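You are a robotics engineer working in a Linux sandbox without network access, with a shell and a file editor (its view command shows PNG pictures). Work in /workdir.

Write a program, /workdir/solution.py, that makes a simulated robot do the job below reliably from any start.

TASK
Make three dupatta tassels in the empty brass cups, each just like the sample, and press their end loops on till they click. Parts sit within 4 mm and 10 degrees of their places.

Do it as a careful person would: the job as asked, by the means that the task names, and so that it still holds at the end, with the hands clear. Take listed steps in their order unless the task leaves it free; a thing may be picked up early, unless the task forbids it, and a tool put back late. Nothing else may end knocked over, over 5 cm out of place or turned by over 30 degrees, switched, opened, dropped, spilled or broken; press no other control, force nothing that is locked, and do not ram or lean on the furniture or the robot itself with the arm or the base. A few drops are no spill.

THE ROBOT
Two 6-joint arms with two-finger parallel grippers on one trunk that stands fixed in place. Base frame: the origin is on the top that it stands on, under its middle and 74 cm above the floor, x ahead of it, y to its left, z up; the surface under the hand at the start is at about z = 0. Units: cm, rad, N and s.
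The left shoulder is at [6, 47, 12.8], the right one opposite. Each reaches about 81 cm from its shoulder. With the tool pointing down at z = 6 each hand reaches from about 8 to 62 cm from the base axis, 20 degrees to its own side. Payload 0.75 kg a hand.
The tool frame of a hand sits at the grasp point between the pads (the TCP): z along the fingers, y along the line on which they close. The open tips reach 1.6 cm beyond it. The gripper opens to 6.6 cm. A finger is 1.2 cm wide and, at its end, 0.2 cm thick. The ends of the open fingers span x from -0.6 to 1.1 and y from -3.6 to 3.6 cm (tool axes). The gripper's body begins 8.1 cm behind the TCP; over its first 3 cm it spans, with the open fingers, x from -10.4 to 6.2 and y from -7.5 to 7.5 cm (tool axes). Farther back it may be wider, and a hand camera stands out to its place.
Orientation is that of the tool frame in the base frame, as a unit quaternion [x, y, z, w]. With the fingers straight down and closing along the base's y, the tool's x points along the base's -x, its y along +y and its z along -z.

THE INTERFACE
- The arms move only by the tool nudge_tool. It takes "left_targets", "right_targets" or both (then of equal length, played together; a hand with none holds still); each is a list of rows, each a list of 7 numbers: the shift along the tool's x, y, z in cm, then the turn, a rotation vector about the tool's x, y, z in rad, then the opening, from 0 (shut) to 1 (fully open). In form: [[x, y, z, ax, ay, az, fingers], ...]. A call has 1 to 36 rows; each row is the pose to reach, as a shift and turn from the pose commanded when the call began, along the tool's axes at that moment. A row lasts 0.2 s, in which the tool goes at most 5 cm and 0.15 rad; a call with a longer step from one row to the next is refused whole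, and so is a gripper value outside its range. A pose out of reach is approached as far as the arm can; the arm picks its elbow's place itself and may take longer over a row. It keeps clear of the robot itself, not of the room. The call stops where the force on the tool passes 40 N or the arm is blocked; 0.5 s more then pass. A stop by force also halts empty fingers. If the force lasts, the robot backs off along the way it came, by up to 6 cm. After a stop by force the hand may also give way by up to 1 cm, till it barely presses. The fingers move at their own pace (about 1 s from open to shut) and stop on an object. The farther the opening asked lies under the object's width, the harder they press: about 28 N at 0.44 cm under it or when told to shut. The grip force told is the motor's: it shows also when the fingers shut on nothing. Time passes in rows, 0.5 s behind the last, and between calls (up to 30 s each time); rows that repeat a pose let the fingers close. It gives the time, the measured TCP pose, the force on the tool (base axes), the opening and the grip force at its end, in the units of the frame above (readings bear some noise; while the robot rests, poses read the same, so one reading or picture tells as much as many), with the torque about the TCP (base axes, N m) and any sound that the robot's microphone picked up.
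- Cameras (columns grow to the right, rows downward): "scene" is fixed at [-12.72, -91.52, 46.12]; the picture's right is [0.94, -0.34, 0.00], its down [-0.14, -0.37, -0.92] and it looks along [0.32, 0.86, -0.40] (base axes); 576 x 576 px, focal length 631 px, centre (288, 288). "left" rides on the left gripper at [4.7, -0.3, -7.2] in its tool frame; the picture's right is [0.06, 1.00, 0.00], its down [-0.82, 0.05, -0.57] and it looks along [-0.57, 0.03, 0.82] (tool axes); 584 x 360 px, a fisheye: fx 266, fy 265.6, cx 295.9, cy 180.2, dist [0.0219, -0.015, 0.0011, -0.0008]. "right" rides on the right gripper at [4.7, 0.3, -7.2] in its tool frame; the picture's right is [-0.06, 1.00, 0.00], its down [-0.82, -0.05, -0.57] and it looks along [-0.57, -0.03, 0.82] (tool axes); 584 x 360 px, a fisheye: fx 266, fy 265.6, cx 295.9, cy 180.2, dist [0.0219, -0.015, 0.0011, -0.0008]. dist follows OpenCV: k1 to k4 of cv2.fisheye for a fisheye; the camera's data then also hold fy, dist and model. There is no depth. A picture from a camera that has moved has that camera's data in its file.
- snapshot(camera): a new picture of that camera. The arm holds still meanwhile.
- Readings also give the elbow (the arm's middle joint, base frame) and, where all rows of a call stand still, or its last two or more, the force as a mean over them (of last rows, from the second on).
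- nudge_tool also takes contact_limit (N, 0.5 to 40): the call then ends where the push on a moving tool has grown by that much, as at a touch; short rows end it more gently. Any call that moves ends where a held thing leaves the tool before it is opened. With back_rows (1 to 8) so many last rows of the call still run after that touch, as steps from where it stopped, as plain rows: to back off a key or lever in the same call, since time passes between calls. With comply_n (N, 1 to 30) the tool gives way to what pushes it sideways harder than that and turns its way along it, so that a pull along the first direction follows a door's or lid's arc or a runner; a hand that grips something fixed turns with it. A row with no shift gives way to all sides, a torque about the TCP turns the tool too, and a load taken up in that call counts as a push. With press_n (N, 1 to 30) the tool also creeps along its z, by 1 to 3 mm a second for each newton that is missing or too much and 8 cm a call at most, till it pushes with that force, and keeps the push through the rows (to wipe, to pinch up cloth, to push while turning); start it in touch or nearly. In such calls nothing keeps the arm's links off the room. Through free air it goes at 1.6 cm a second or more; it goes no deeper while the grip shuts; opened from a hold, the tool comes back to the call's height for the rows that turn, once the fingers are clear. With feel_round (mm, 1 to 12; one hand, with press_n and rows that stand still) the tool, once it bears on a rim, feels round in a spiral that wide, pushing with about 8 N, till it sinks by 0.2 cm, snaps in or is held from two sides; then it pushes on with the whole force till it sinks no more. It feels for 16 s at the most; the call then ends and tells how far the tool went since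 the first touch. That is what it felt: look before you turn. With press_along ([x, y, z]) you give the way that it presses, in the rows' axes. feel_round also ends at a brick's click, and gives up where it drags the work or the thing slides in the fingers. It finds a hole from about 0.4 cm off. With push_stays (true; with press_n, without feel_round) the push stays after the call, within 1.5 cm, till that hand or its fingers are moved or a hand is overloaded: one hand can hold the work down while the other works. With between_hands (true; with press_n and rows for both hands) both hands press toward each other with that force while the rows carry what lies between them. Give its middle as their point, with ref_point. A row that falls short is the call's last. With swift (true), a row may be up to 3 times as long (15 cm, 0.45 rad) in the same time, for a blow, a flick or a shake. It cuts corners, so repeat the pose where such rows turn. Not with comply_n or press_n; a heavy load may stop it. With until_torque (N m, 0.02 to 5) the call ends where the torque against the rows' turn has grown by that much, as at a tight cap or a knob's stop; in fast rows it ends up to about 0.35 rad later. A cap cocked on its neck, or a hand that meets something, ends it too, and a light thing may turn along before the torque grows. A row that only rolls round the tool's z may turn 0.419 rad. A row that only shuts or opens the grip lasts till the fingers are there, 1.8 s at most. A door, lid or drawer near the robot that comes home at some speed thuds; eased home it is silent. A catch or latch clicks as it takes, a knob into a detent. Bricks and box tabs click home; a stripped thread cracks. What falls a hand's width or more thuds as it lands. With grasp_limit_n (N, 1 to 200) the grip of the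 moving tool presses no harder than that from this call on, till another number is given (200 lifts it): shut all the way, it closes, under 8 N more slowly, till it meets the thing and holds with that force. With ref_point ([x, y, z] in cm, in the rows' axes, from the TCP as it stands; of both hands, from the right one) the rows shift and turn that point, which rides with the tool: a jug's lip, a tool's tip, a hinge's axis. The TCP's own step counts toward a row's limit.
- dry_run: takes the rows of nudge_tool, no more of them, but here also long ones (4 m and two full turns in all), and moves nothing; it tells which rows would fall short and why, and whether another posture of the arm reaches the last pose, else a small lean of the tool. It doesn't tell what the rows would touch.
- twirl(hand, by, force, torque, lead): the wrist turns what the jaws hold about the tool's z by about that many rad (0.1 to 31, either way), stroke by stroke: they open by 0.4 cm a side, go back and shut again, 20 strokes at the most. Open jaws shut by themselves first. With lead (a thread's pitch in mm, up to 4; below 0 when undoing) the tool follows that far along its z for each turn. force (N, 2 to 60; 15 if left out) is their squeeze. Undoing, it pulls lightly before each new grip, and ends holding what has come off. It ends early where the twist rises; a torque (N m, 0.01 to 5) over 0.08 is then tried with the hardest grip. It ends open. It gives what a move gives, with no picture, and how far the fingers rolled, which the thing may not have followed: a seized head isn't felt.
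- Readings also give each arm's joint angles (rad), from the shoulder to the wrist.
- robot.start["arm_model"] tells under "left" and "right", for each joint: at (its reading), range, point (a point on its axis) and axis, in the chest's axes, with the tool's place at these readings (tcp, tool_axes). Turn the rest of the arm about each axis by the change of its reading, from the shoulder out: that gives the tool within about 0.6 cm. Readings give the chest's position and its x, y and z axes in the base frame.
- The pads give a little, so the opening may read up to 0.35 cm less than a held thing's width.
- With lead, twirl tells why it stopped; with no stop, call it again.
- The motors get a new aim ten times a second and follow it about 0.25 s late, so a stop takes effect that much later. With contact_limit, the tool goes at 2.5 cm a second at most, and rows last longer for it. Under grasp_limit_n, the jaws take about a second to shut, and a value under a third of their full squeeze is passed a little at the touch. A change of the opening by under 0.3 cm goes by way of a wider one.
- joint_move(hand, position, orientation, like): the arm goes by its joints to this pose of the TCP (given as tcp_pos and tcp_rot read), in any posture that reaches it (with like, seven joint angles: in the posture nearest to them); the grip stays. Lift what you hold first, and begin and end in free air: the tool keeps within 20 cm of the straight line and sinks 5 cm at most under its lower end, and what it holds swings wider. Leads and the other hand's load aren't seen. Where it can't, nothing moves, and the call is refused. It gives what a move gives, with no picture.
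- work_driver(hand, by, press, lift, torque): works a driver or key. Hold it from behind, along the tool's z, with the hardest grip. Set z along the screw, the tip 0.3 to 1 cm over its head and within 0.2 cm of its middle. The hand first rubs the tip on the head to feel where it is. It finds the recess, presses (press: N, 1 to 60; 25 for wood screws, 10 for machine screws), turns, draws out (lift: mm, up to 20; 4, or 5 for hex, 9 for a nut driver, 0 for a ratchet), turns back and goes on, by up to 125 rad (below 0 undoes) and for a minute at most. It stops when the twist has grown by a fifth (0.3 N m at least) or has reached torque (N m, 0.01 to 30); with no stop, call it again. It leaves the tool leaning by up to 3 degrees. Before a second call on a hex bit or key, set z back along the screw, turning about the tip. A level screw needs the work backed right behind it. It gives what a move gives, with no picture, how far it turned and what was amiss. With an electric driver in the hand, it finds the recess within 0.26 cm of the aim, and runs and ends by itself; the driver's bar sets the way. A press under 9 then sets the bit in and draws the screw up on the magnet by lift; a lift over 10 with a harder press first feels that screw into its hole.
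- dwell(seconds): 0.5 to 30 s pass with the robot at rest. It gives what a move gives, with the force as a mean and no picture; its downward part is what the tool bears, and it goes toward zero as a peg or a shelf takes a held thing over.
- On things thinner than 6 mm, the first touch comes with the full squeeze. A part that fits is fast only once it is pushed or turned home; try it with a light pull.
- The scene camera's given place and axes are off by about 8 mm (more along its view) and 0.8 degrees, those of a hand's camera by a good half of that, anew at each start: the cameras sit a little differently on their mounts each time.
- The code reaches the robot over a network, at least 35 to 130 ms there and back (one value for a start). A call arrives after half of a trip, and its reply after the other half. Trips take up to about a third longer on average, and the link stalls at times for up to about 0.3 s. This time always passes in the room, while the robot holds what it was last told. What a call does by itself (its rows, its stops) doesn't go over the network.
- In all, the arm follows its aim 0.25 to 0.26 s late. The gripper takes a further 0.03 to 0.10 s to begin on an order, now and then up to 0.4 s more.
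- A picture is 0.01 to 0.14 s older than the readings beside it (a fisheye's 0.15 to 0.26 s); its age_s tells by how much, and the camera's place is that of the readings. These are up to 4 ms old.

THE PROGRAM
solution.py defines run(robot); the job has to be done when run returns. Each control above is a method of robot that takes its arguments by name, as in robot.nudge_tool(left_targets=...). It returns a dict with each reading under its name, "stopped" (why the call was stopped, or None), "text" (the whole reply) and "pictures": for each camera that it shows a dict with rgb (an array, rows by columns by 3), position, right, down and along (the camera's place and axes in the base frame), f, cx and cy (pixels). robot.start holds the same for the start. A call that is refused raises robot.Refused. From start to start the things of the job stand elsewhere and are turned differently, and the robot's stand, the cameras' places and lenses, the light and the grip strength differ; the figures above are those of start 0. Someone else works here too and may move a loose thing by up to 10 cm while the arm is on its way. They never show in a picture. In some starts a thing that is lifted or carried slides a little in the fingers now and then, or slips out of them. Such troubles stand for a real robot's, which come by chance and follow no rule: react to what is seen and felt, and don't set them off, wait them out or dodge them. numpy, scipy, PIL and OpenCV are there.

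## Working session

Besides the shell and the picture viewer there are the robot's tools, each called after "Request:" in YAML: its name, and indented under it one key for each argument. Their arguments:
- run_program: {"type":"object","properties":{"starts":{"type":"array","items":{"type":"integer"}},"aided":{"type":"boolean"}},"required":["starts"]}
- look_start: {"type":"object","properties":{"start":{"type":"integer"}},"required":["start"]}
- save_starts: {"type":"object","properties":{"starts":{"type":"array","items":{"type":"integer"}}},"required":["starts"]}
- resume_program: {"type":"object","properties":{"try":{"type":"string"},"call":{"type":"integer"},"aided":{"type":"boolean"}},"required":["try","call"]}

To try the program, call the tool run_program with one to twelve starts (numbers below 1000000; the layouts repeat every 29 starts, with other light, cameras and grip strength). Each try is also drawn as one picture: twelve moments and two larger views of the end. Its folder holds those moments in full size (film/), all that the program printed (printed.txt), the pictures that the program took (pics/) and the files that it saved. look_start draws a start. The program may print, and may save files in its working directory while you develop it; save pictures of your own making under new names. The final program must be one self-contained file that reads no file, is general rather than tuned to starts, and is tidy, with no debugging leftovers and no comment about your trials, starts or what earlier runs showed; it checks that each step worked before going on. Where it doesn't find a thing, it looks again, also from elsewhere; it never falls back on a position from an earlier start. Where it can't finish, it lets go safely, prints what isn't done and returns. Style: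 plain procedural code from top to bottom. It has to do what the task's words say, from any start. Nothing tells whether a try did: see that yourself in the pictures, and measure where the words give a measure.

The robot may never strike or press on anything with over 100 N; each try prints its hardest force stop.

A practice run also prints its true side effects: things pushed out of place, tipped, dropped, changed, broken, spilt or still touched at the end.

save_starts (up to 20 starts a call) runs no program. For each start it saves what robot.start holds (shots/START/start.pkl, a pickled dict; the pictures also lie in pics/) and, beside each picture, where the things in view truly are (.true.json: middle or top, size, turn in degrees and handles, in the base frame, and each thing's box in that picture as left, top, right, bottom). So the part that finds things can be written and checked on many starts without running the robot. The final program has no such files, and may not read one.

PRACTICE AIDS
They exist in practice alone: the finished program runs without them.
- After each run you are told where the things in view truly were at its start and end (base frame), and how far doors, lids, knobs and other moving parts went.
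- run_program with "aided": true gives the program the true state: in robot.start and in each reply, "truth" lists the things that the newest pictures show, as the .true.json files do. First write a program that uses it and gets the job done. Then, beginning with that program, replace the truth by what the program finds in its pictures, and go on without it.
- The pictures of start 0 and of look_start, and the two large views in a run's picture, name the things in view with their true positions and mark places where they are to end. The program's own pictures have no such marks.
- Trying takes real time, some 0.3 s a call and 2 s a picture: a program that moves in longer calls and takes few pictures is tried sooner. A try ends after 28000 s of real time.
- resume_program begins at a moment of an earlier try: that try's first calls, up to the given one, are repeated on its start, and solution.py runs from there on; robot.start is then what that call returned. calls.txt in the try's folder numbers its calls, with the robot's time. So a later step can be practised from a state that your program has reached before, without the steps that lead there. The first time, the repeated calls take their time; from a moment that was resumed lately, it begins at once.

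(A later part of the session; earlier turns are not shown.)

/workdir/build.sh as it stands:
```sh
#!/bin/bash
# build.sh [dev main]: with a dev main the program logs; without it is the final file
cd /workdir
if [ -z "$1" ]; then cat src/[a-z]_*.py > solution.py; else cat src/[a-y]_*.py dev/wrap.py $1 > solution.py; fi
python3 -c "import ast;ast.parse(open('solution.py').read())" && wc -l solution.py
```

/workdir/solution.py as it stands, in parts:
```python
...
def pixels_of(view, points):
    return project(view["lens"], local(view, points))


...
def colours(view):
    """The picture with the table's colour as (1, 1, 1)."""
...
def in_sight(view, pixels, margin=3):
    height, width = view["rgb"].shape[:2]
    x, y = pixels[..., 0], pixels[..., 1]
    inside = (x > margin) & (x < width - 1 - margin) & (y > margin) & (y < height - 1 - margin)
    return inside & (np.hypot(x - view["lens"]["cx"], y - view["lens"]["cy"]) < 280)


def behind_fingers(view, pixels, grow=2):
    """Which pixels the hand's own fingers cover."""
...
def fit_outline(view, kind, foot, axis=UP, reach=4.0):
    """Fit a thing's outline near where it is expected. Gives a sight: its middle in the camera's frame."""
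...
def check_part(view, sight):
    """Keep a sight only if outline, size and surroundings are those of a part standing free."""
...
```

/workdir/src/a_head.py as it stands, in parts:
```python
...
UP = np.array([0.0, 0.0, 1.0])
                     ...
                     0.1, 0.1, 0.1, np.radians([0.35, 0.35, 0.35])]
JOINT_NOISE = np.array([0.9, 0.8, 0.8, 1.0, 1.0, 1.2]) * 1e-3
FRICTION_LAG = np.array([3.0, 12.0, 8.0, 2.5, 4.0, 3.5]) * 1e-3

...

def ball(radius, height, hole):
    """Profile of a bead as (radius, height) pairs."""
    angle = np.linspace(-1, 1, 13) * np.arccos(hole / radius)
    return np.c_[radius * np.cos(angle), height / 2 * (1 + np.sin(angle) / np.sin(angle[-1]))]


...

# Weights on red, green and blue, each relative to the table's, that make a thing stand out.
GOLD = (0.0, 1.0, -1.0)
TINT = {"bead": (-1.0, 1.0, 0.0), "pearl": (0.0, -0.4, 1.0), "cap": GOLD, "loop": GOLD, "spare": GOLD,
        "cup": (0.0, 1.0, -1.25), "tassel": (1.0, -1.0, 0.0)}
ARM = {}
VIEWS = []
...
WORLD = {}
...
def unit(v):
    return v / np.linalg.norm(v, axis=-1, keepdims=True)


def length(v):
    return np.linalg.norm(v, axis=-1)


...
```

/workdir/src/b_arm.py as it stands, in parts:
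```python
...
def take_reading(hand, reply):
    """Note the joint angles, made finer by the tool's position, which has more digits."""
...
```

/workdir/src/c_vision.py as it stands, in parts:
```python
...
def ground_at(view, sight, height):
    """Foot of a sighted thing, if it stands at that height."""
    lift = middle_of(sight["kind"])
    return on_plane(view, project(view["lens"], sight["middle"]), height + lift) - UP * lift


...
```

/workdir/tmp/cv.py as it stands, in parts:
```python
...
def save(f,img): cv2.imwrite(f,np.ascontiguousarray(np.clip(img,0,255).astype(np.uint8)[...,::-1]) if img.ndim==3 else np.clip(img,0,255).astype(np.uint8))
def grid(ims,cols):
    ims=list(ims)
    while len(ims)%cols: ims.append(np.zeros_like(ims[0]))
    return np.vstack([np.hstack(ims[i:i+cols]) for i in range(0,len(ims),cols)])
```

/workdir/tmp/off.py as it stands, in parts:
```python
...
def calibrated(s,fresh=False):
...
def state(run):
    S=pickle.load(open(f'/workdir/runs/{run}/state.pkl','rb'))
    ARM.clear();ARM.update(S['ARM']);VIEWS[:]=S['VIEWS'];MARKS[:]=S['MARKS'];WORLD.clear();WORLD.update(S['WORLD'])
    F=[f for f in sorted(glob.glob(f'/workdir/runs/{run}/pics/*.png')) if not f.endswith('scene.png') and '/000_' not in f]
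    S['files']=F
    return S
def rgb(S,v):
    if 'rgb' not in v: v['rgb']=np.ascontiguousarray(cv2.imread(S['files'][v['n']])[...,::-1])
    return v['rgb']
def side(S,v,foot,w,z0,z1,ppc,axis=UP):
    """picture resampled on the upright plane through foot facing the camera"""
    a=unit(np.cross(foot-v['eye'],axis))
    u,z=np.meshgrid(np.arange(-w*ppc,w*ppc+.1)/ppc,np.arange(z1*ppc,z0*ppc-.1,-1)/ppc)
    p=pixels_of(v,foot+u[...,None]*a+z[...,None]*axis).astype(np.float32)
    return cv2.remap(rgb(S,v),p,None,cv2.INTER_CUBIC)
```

```bash
cd /workdir/tmp; cat > t4.py <<'E'
from off import *
S=state('007_start22');ims=[]
for k in('scene0_6','scene90_6','scene90_2'):
    c,(p,R)=WORLD[k];d=unit(p-c['position']);i=0 if abs(d@R[:,0])<abs(d@R[:,1]) else 1;print(k,i,d@R)
    u,z=np.meshgrid(np.arange(-12,12,.05),np.arange(-24,3,.05))
    X=p+u[...,None]*R[:,i]+z[...,None]*R[:,2]-c['position']
    px=np.stack([c['cx']+c['f']*(X@c['right'])/(X@c['along']),c['cy']+c['f']*(X@c['down'])/(X@c['along'])],-1).astype(np.float32)
    im=cv2.remap(np.asarray(c['rgb']),px,None,cv2.INTER_CUBIC);im=(255*(im/255.)**.6).astype(np.uint8)
    for a in range(-12,12,2):
        for b in range(-24,3,2): cv2.circle(im,((a+12)*20,(b+24)*20),2 if a and b else 3,(255,0,0) if a and b else (0,255,0),-1)
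    ims.append(im)
save('a.png',grid(ims,3))
E
rm a.png; python3 t4.py
```

```text
scene0_6 0 [-0.56 -0.76  0.33]
scene90_6 1 [ 0.75 -0.57  0.32]
scene90_2 1 [ 0.76 -0.57  0.32]
```

View /workdir/tmp/a.png

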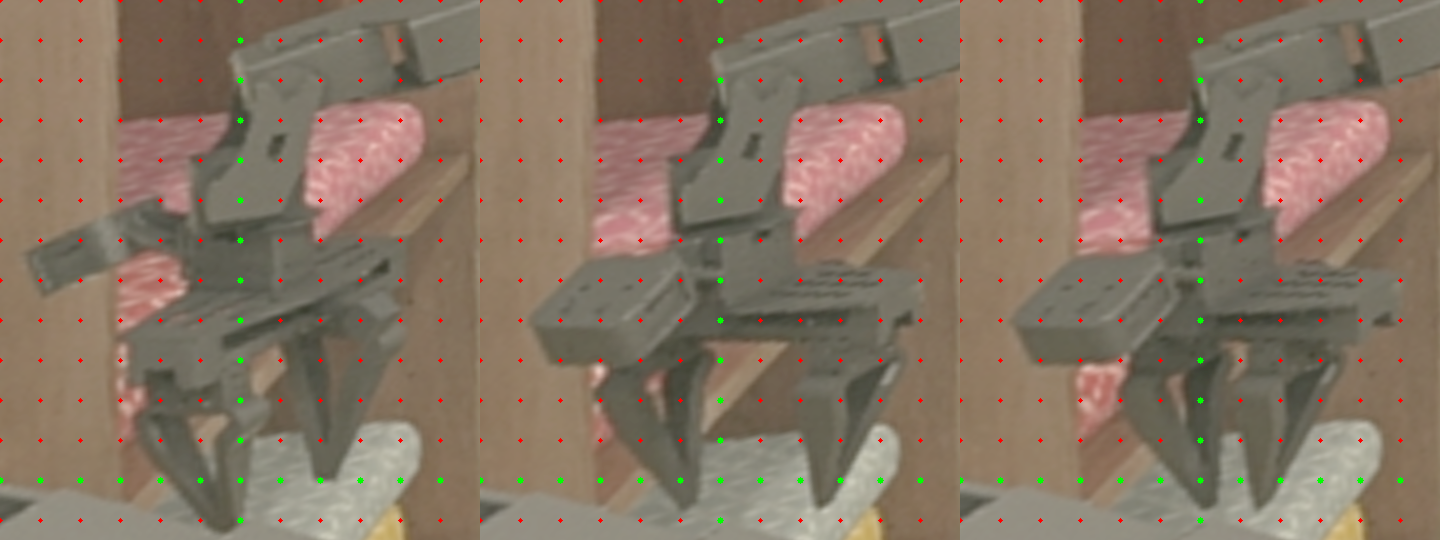

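```bash
cd /workdir/tmp; cat > t5.py <<'E'
from off import *
im=np.full((900,1500,3),255,np.uint8)
for r,(run,h) in enumerate((('007_start22','right'),('007_start22','left'),('007_start2','right'),('007_start2','left'))):
    S=state(run);C=S['CALLS'];D=[];last=None
    for i,(n,k,rep,a) in enumerate(C[:-1]):
        if n=='nudge_tool' and h+'_targets' in k:
            take_reading(h,rep);q=ARM[h]['q'];aim=C[i+1][3][h][0]
            if last is not None: D.append((aim-last[0],q-last[1],aim-q,q))
            last=(aim,q)
    D=np.array(D)*1e3
    for j in range(6):
        o=np.array([250*j+125,225*r+112]);cv2.line(im,tuple(o-[120,0]),tuple(o+[120,0]),(200,200,200));cv2.line(im,tuple(o-[0,110]),tuple(o+[0,110]),(200,200,200))
        for y in(-30,-20,-10,10,20): cv2.line(im,tuple(o+[-120,-y*3]),tuple(o+[120,-y*3]),(235,235,235))
        for d in D:
            x=np.arcsinh(d[1,j]/2)*17
            cv2.circle(im,(int(o[0]+x),int(o[1]-3*d[2,j])),2,(255,0,0) if d[0,j]>0 else (0,0,255),-1)
save('a.png',im)
E
rm a.png; python3 t5.py
```

```text
(no output)
```

View /workdir/tmp/a.png

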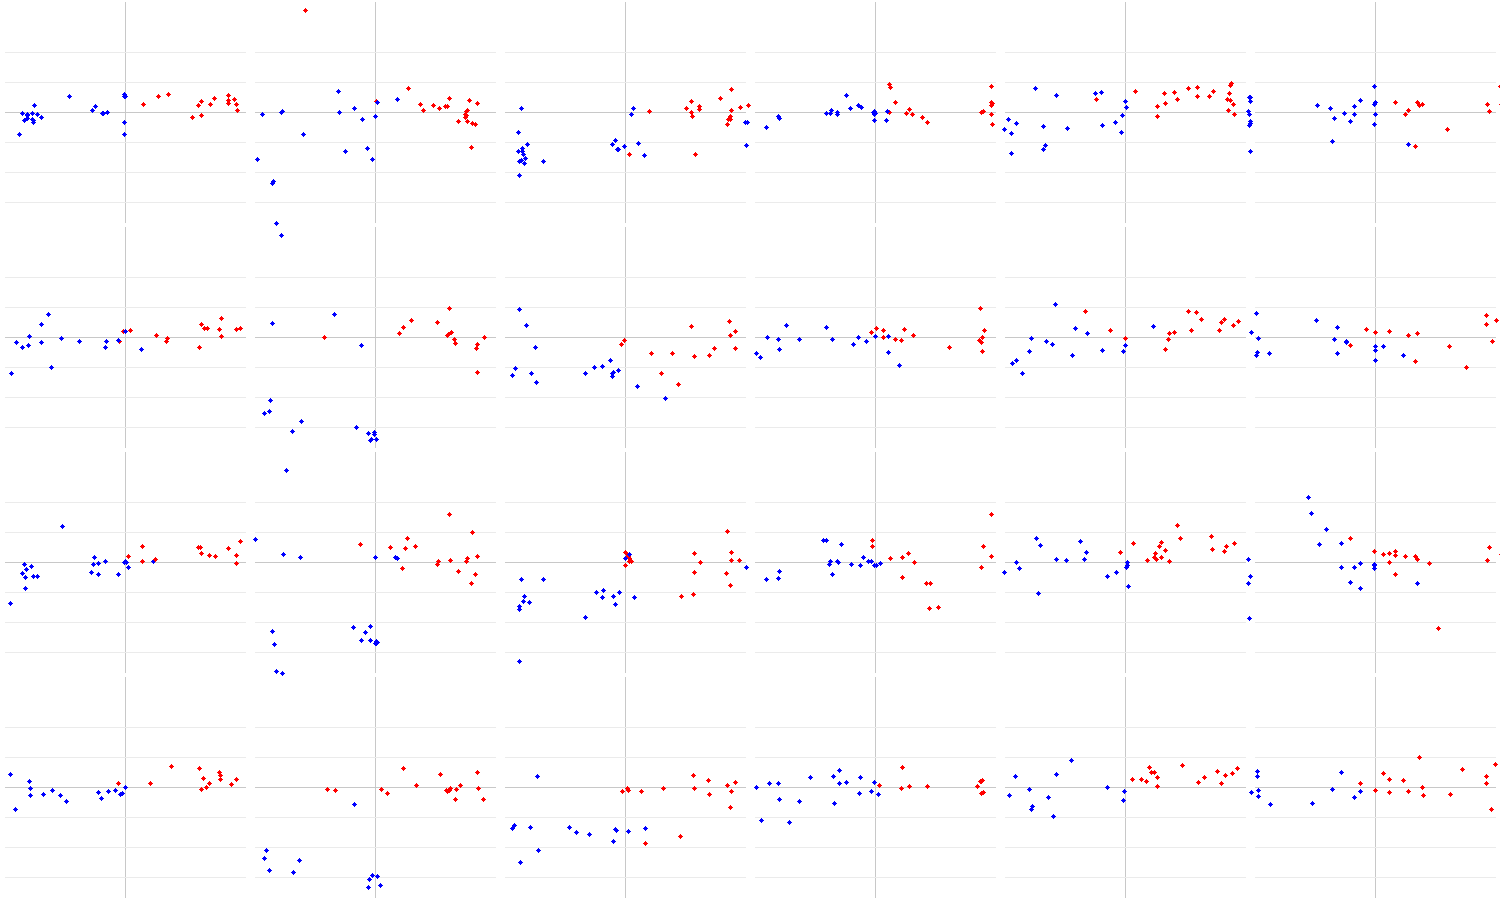

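```bash
cd /workdir
python3 - <<'E'
s=open('/workdir/src/a_head.py').read()
a=s.index('def ball(');b=s.index('# Weights on red')
s=s[:a]+'''def ball(radius, height):
    """Profile of a bead with flat ends, as (radius, height) pairs."""
    angle = np.linspace(-1, 1, 13) * np.arcsin(height / 2 / radius)
    return np.c_[radius * np.cos(angle), height / 2 + radius * np.sin(angle)]


# Profiles of the things, all of which are round about an upright axis.
SHAPE = {
    "bead": ball(1.315, 2.3),
    "spare": ball(1.315, 2.3),
    "pearl": ball(0.96, 1.6),
    "cap": np.array([[1.31, 0], [1.28, 0.3], [1.19, 0.6], [1.05, 0.9], [0.85, 1.2], [0.69, 1.42], [0.52, 1.6]]),
    "loop": np.array([[0.62, 0], [0.62, 1.0], [0.42, 1.3]]),
    "cup": np.array([[1.72, 0], [1.72, 2.4]]),
    "tassel": np.array([[1.25, 0], [1.25, 2.0], [1.15, 3.5], [0.95, 6.3], [0.85, 6.6], [0.6, 6.8]]),
}

'''+s[b:]
s=s.replace("FRICTION_LAG = np.array([3.0, 12.0, 8.0, 2.5, 4.0, 3.5]) * 1e-3","FRICTION_LAG = {1: np.array([3, 1, 1, 1, 4.5, 1]) * 1e-3, -1: np.array([-2, -29, -13, -1, -3, -1]) * 1e-3}")
s=s.replace("JOINT_NOISE = np.array([0.9, 0.8, 0.8, 1.0, 1.0, 1.2]) * 1e-3","JOINT_NOISE = np.array([0.7, 0.7, 0.7, 1.0, 1.0, 1.2]) * 1e-3")
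open('/workdir/src/a_head.py','w').write(s)
E
cd tmp; cat > t5.py <<'E'
from off import *
ims=[]
for s in sys.argv[1:]:
    T,g=calibrated(s)
    P=[np.array([*t['centre'][:2],t['foot_top_z'][0]])+g for t in T if t['name']=='pearl bead' and t['foot_top_z'][0]<.2][:1]
    for f in P:
        row=[];txt=''
        for v in VIEWS:
            px=pixels_of(v,f+UP*.8)
            if length(f-v['eye'])<50 and in_sight(v,px,12) and not behind_fingers(v,px[None],8)[0]:
                si=fit_outline(v,'pearl',f)
                if not si: continue
                ok=check_part(v,dict(si));sp=any(x['kind']=='pearl' and length(x['pixels'].mean(0)-px)<4 for x in v['sights'])
                txt+=f" {si['match']:.1f}/{length(si['middle'])/length(f+UP*.8-v['eye']):.2f}/{'Y' if ok else 'n'}{'Y' if sp else 'n'}"
                c=cv2.getRectSubPix(colours(v),(36,36),tuple(px));tn=c@np.array(TINT['pearl'],np.float32)
                row.append(cv2.resize(np.vstack([c*170,np.dstack([(tn-.6)*400+128]*3)]).astype(np.float32),None,fx=3,fy=3))
        print(s,txt);ims+=(row+[row[0]*0]*9)[:7]
save('a.png',grid(ims,14))
E
rm a.png; python3 t5.py 0 2 5 6 7 11 15 22
```

```text
0  0.5/1.02/nn 1.0/1.08/YY
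2  0.5/1.01/nn 0.5/1.01/nn 0.9/1.07/YY 1.0/1.08/YY 0.6/1.01/nn 0.5/1.02/nn 0.5/1.01/nn 0.9/1.04/YY 1.0/1.07/YY 1.0/1.07/YY 0.9/1.07/YY 0.8/1.03/YY
5  0.6/1.01/nn 1.0/1.09/YY
6  0.5/1.01/nn 0.6/1.03/nY 0.7/1.06/YY 0.6/1.01/nn 0.5/1.01/nn 1.0/1.07/YY 1.0/1.06/YY 0.9/1.08/YY 1.0/1.04/YY 1.0/1.06/YY
7  0.5/1.01/nn 0.5/1.02/nn 0.5/1.02/nn 0.4/1.02/nn 0.8/1.00/nn 1.0/1.08/YY 0.5/1.02/nY 0.5/1.02/nn
11  0.5/1.02/nn 0.6/1.02/nY 1.0/1.09/YY 1.0/1.10/YY 0.6/1.03/nY 0.5/1.01/nn 0.5/1.02/nY 1.0/1.08/YY 1.0/1.10/YY 0.7/1.05/YY
15  0.5/1.02/nn 0.5/1.02/nn 0.5/1.01/nn 0.5/1.02/nY 0.1/1.00/nn 0.4/1.00/nn 0.9/1.05/YY 0.6/1.03/nY 0.5/1.01/nn
22  0.5/1.01/nn 0.6/1.02/nY 0.6/1.03/YY 0.7/1.01/YY 0.5/1.01/nn 1.0/1.08/YY 1.0/1.07/YY 1.0/1.08/YY 1.0/1.05/YY
```

View /workdir/tmp/a.png

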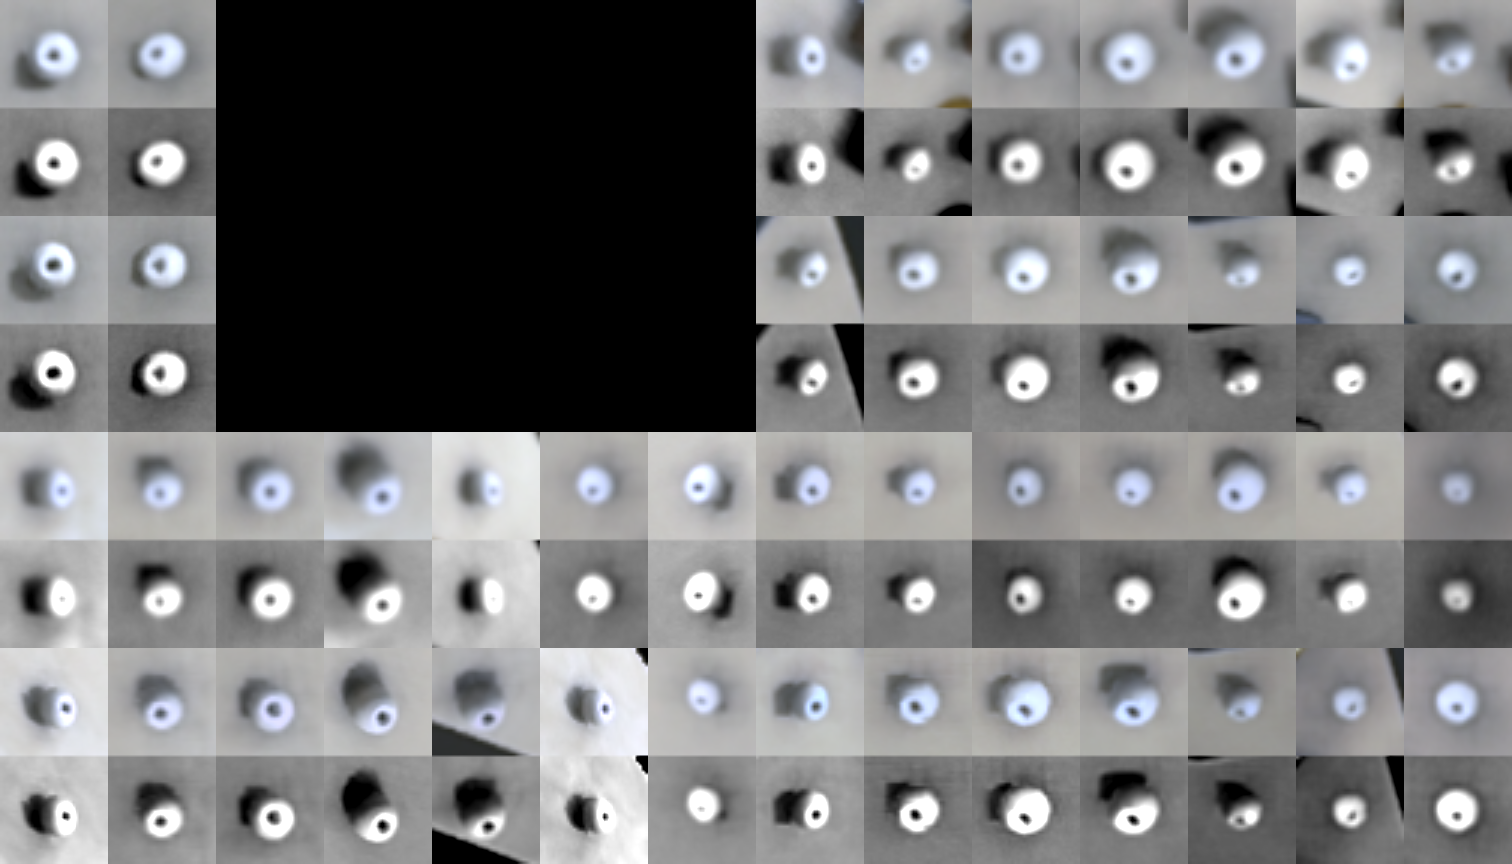

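```bash
cd /workdir/tmp; cat > t5.py <<'E'
from off import *
for w in(-.4,-.6,-.75,-.9):
  TINT['pearl']=(0,w,1);R=[]
  for s in sys.argv[1:]:
    T,g=calibrated(s)
    for f in [np.array([*t['centre'][:2],t['foot_top_z'][0]])+g for t in T if t['name']=='pearl bead']:
        for v in VIEWS:
            px=pixels_of(v,f+UP*.8)
            if length(f-v['eye'])<50 and in_sight(v,px,12) and not behind_fingers(v,px[None],8)[0]:
                si=fit_outline(v,'pearl',f)
                if si: R.append((f[2]>.2,si['match'],length(si['middle'])/length(f+UP*.8-v['eye']),length(ground_at(v,si,f[2])-f),si['fall']))
  R=np.array(R)
  for k in(0,1): r=R[R[:,0]==k];print(w,k,len(r),'match>.6',np.mean(r[:,1]>=.6).round(2),'ratio',np.percentile(r[:,2],[10,50,90]),'err',np.percentile(r[:,3],[50,90]),'fall',np.percentile(r[:,4],[10,50])*10)
E
python3 t5.py 0 2 5 6 7 11 15 22
```

```text
-0.4 0 138 match>.6 0.47 ratio [1.01 1.02 1.08] err [0.13 0.28] fall [0.43 1.17]
-0.4 1 54 match>.6 0.83 ratio [1.01 1.02 1.07] err [0.13 0.26] fall [0.97 1.55]
-0.6 0 138 match>.6 0.48 ratio [1.01 1.02 1.08] err [0.12 0.28] fall [0.32 0.92]
-0.6 1 54 match>.6 0.83 ratio [1.01 1.02 1.07] err [0.13 0.26] fall [0.64 1.12]
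-0.75 0 138 match>.6 0.49 ratio [1.01 1.02 1.08] err [0.12 0.28] fall [0.24 0.73]
-0.75 1 54 match>.6 0.8 ratio [1.01 1.02 1.07] err [0.13 0.26] fall [0.45 0.78]
-0.9 0 138 match>.6 0.49 ratio [1.01 1.02 1.07] err [0.12 0.28] fall [0.18 0.54]
-0.9 1 54 match>.6 0.72 ratio [1.01 1.02 1.07] err [0.13 0.26] fall [0.24 0.43]
```

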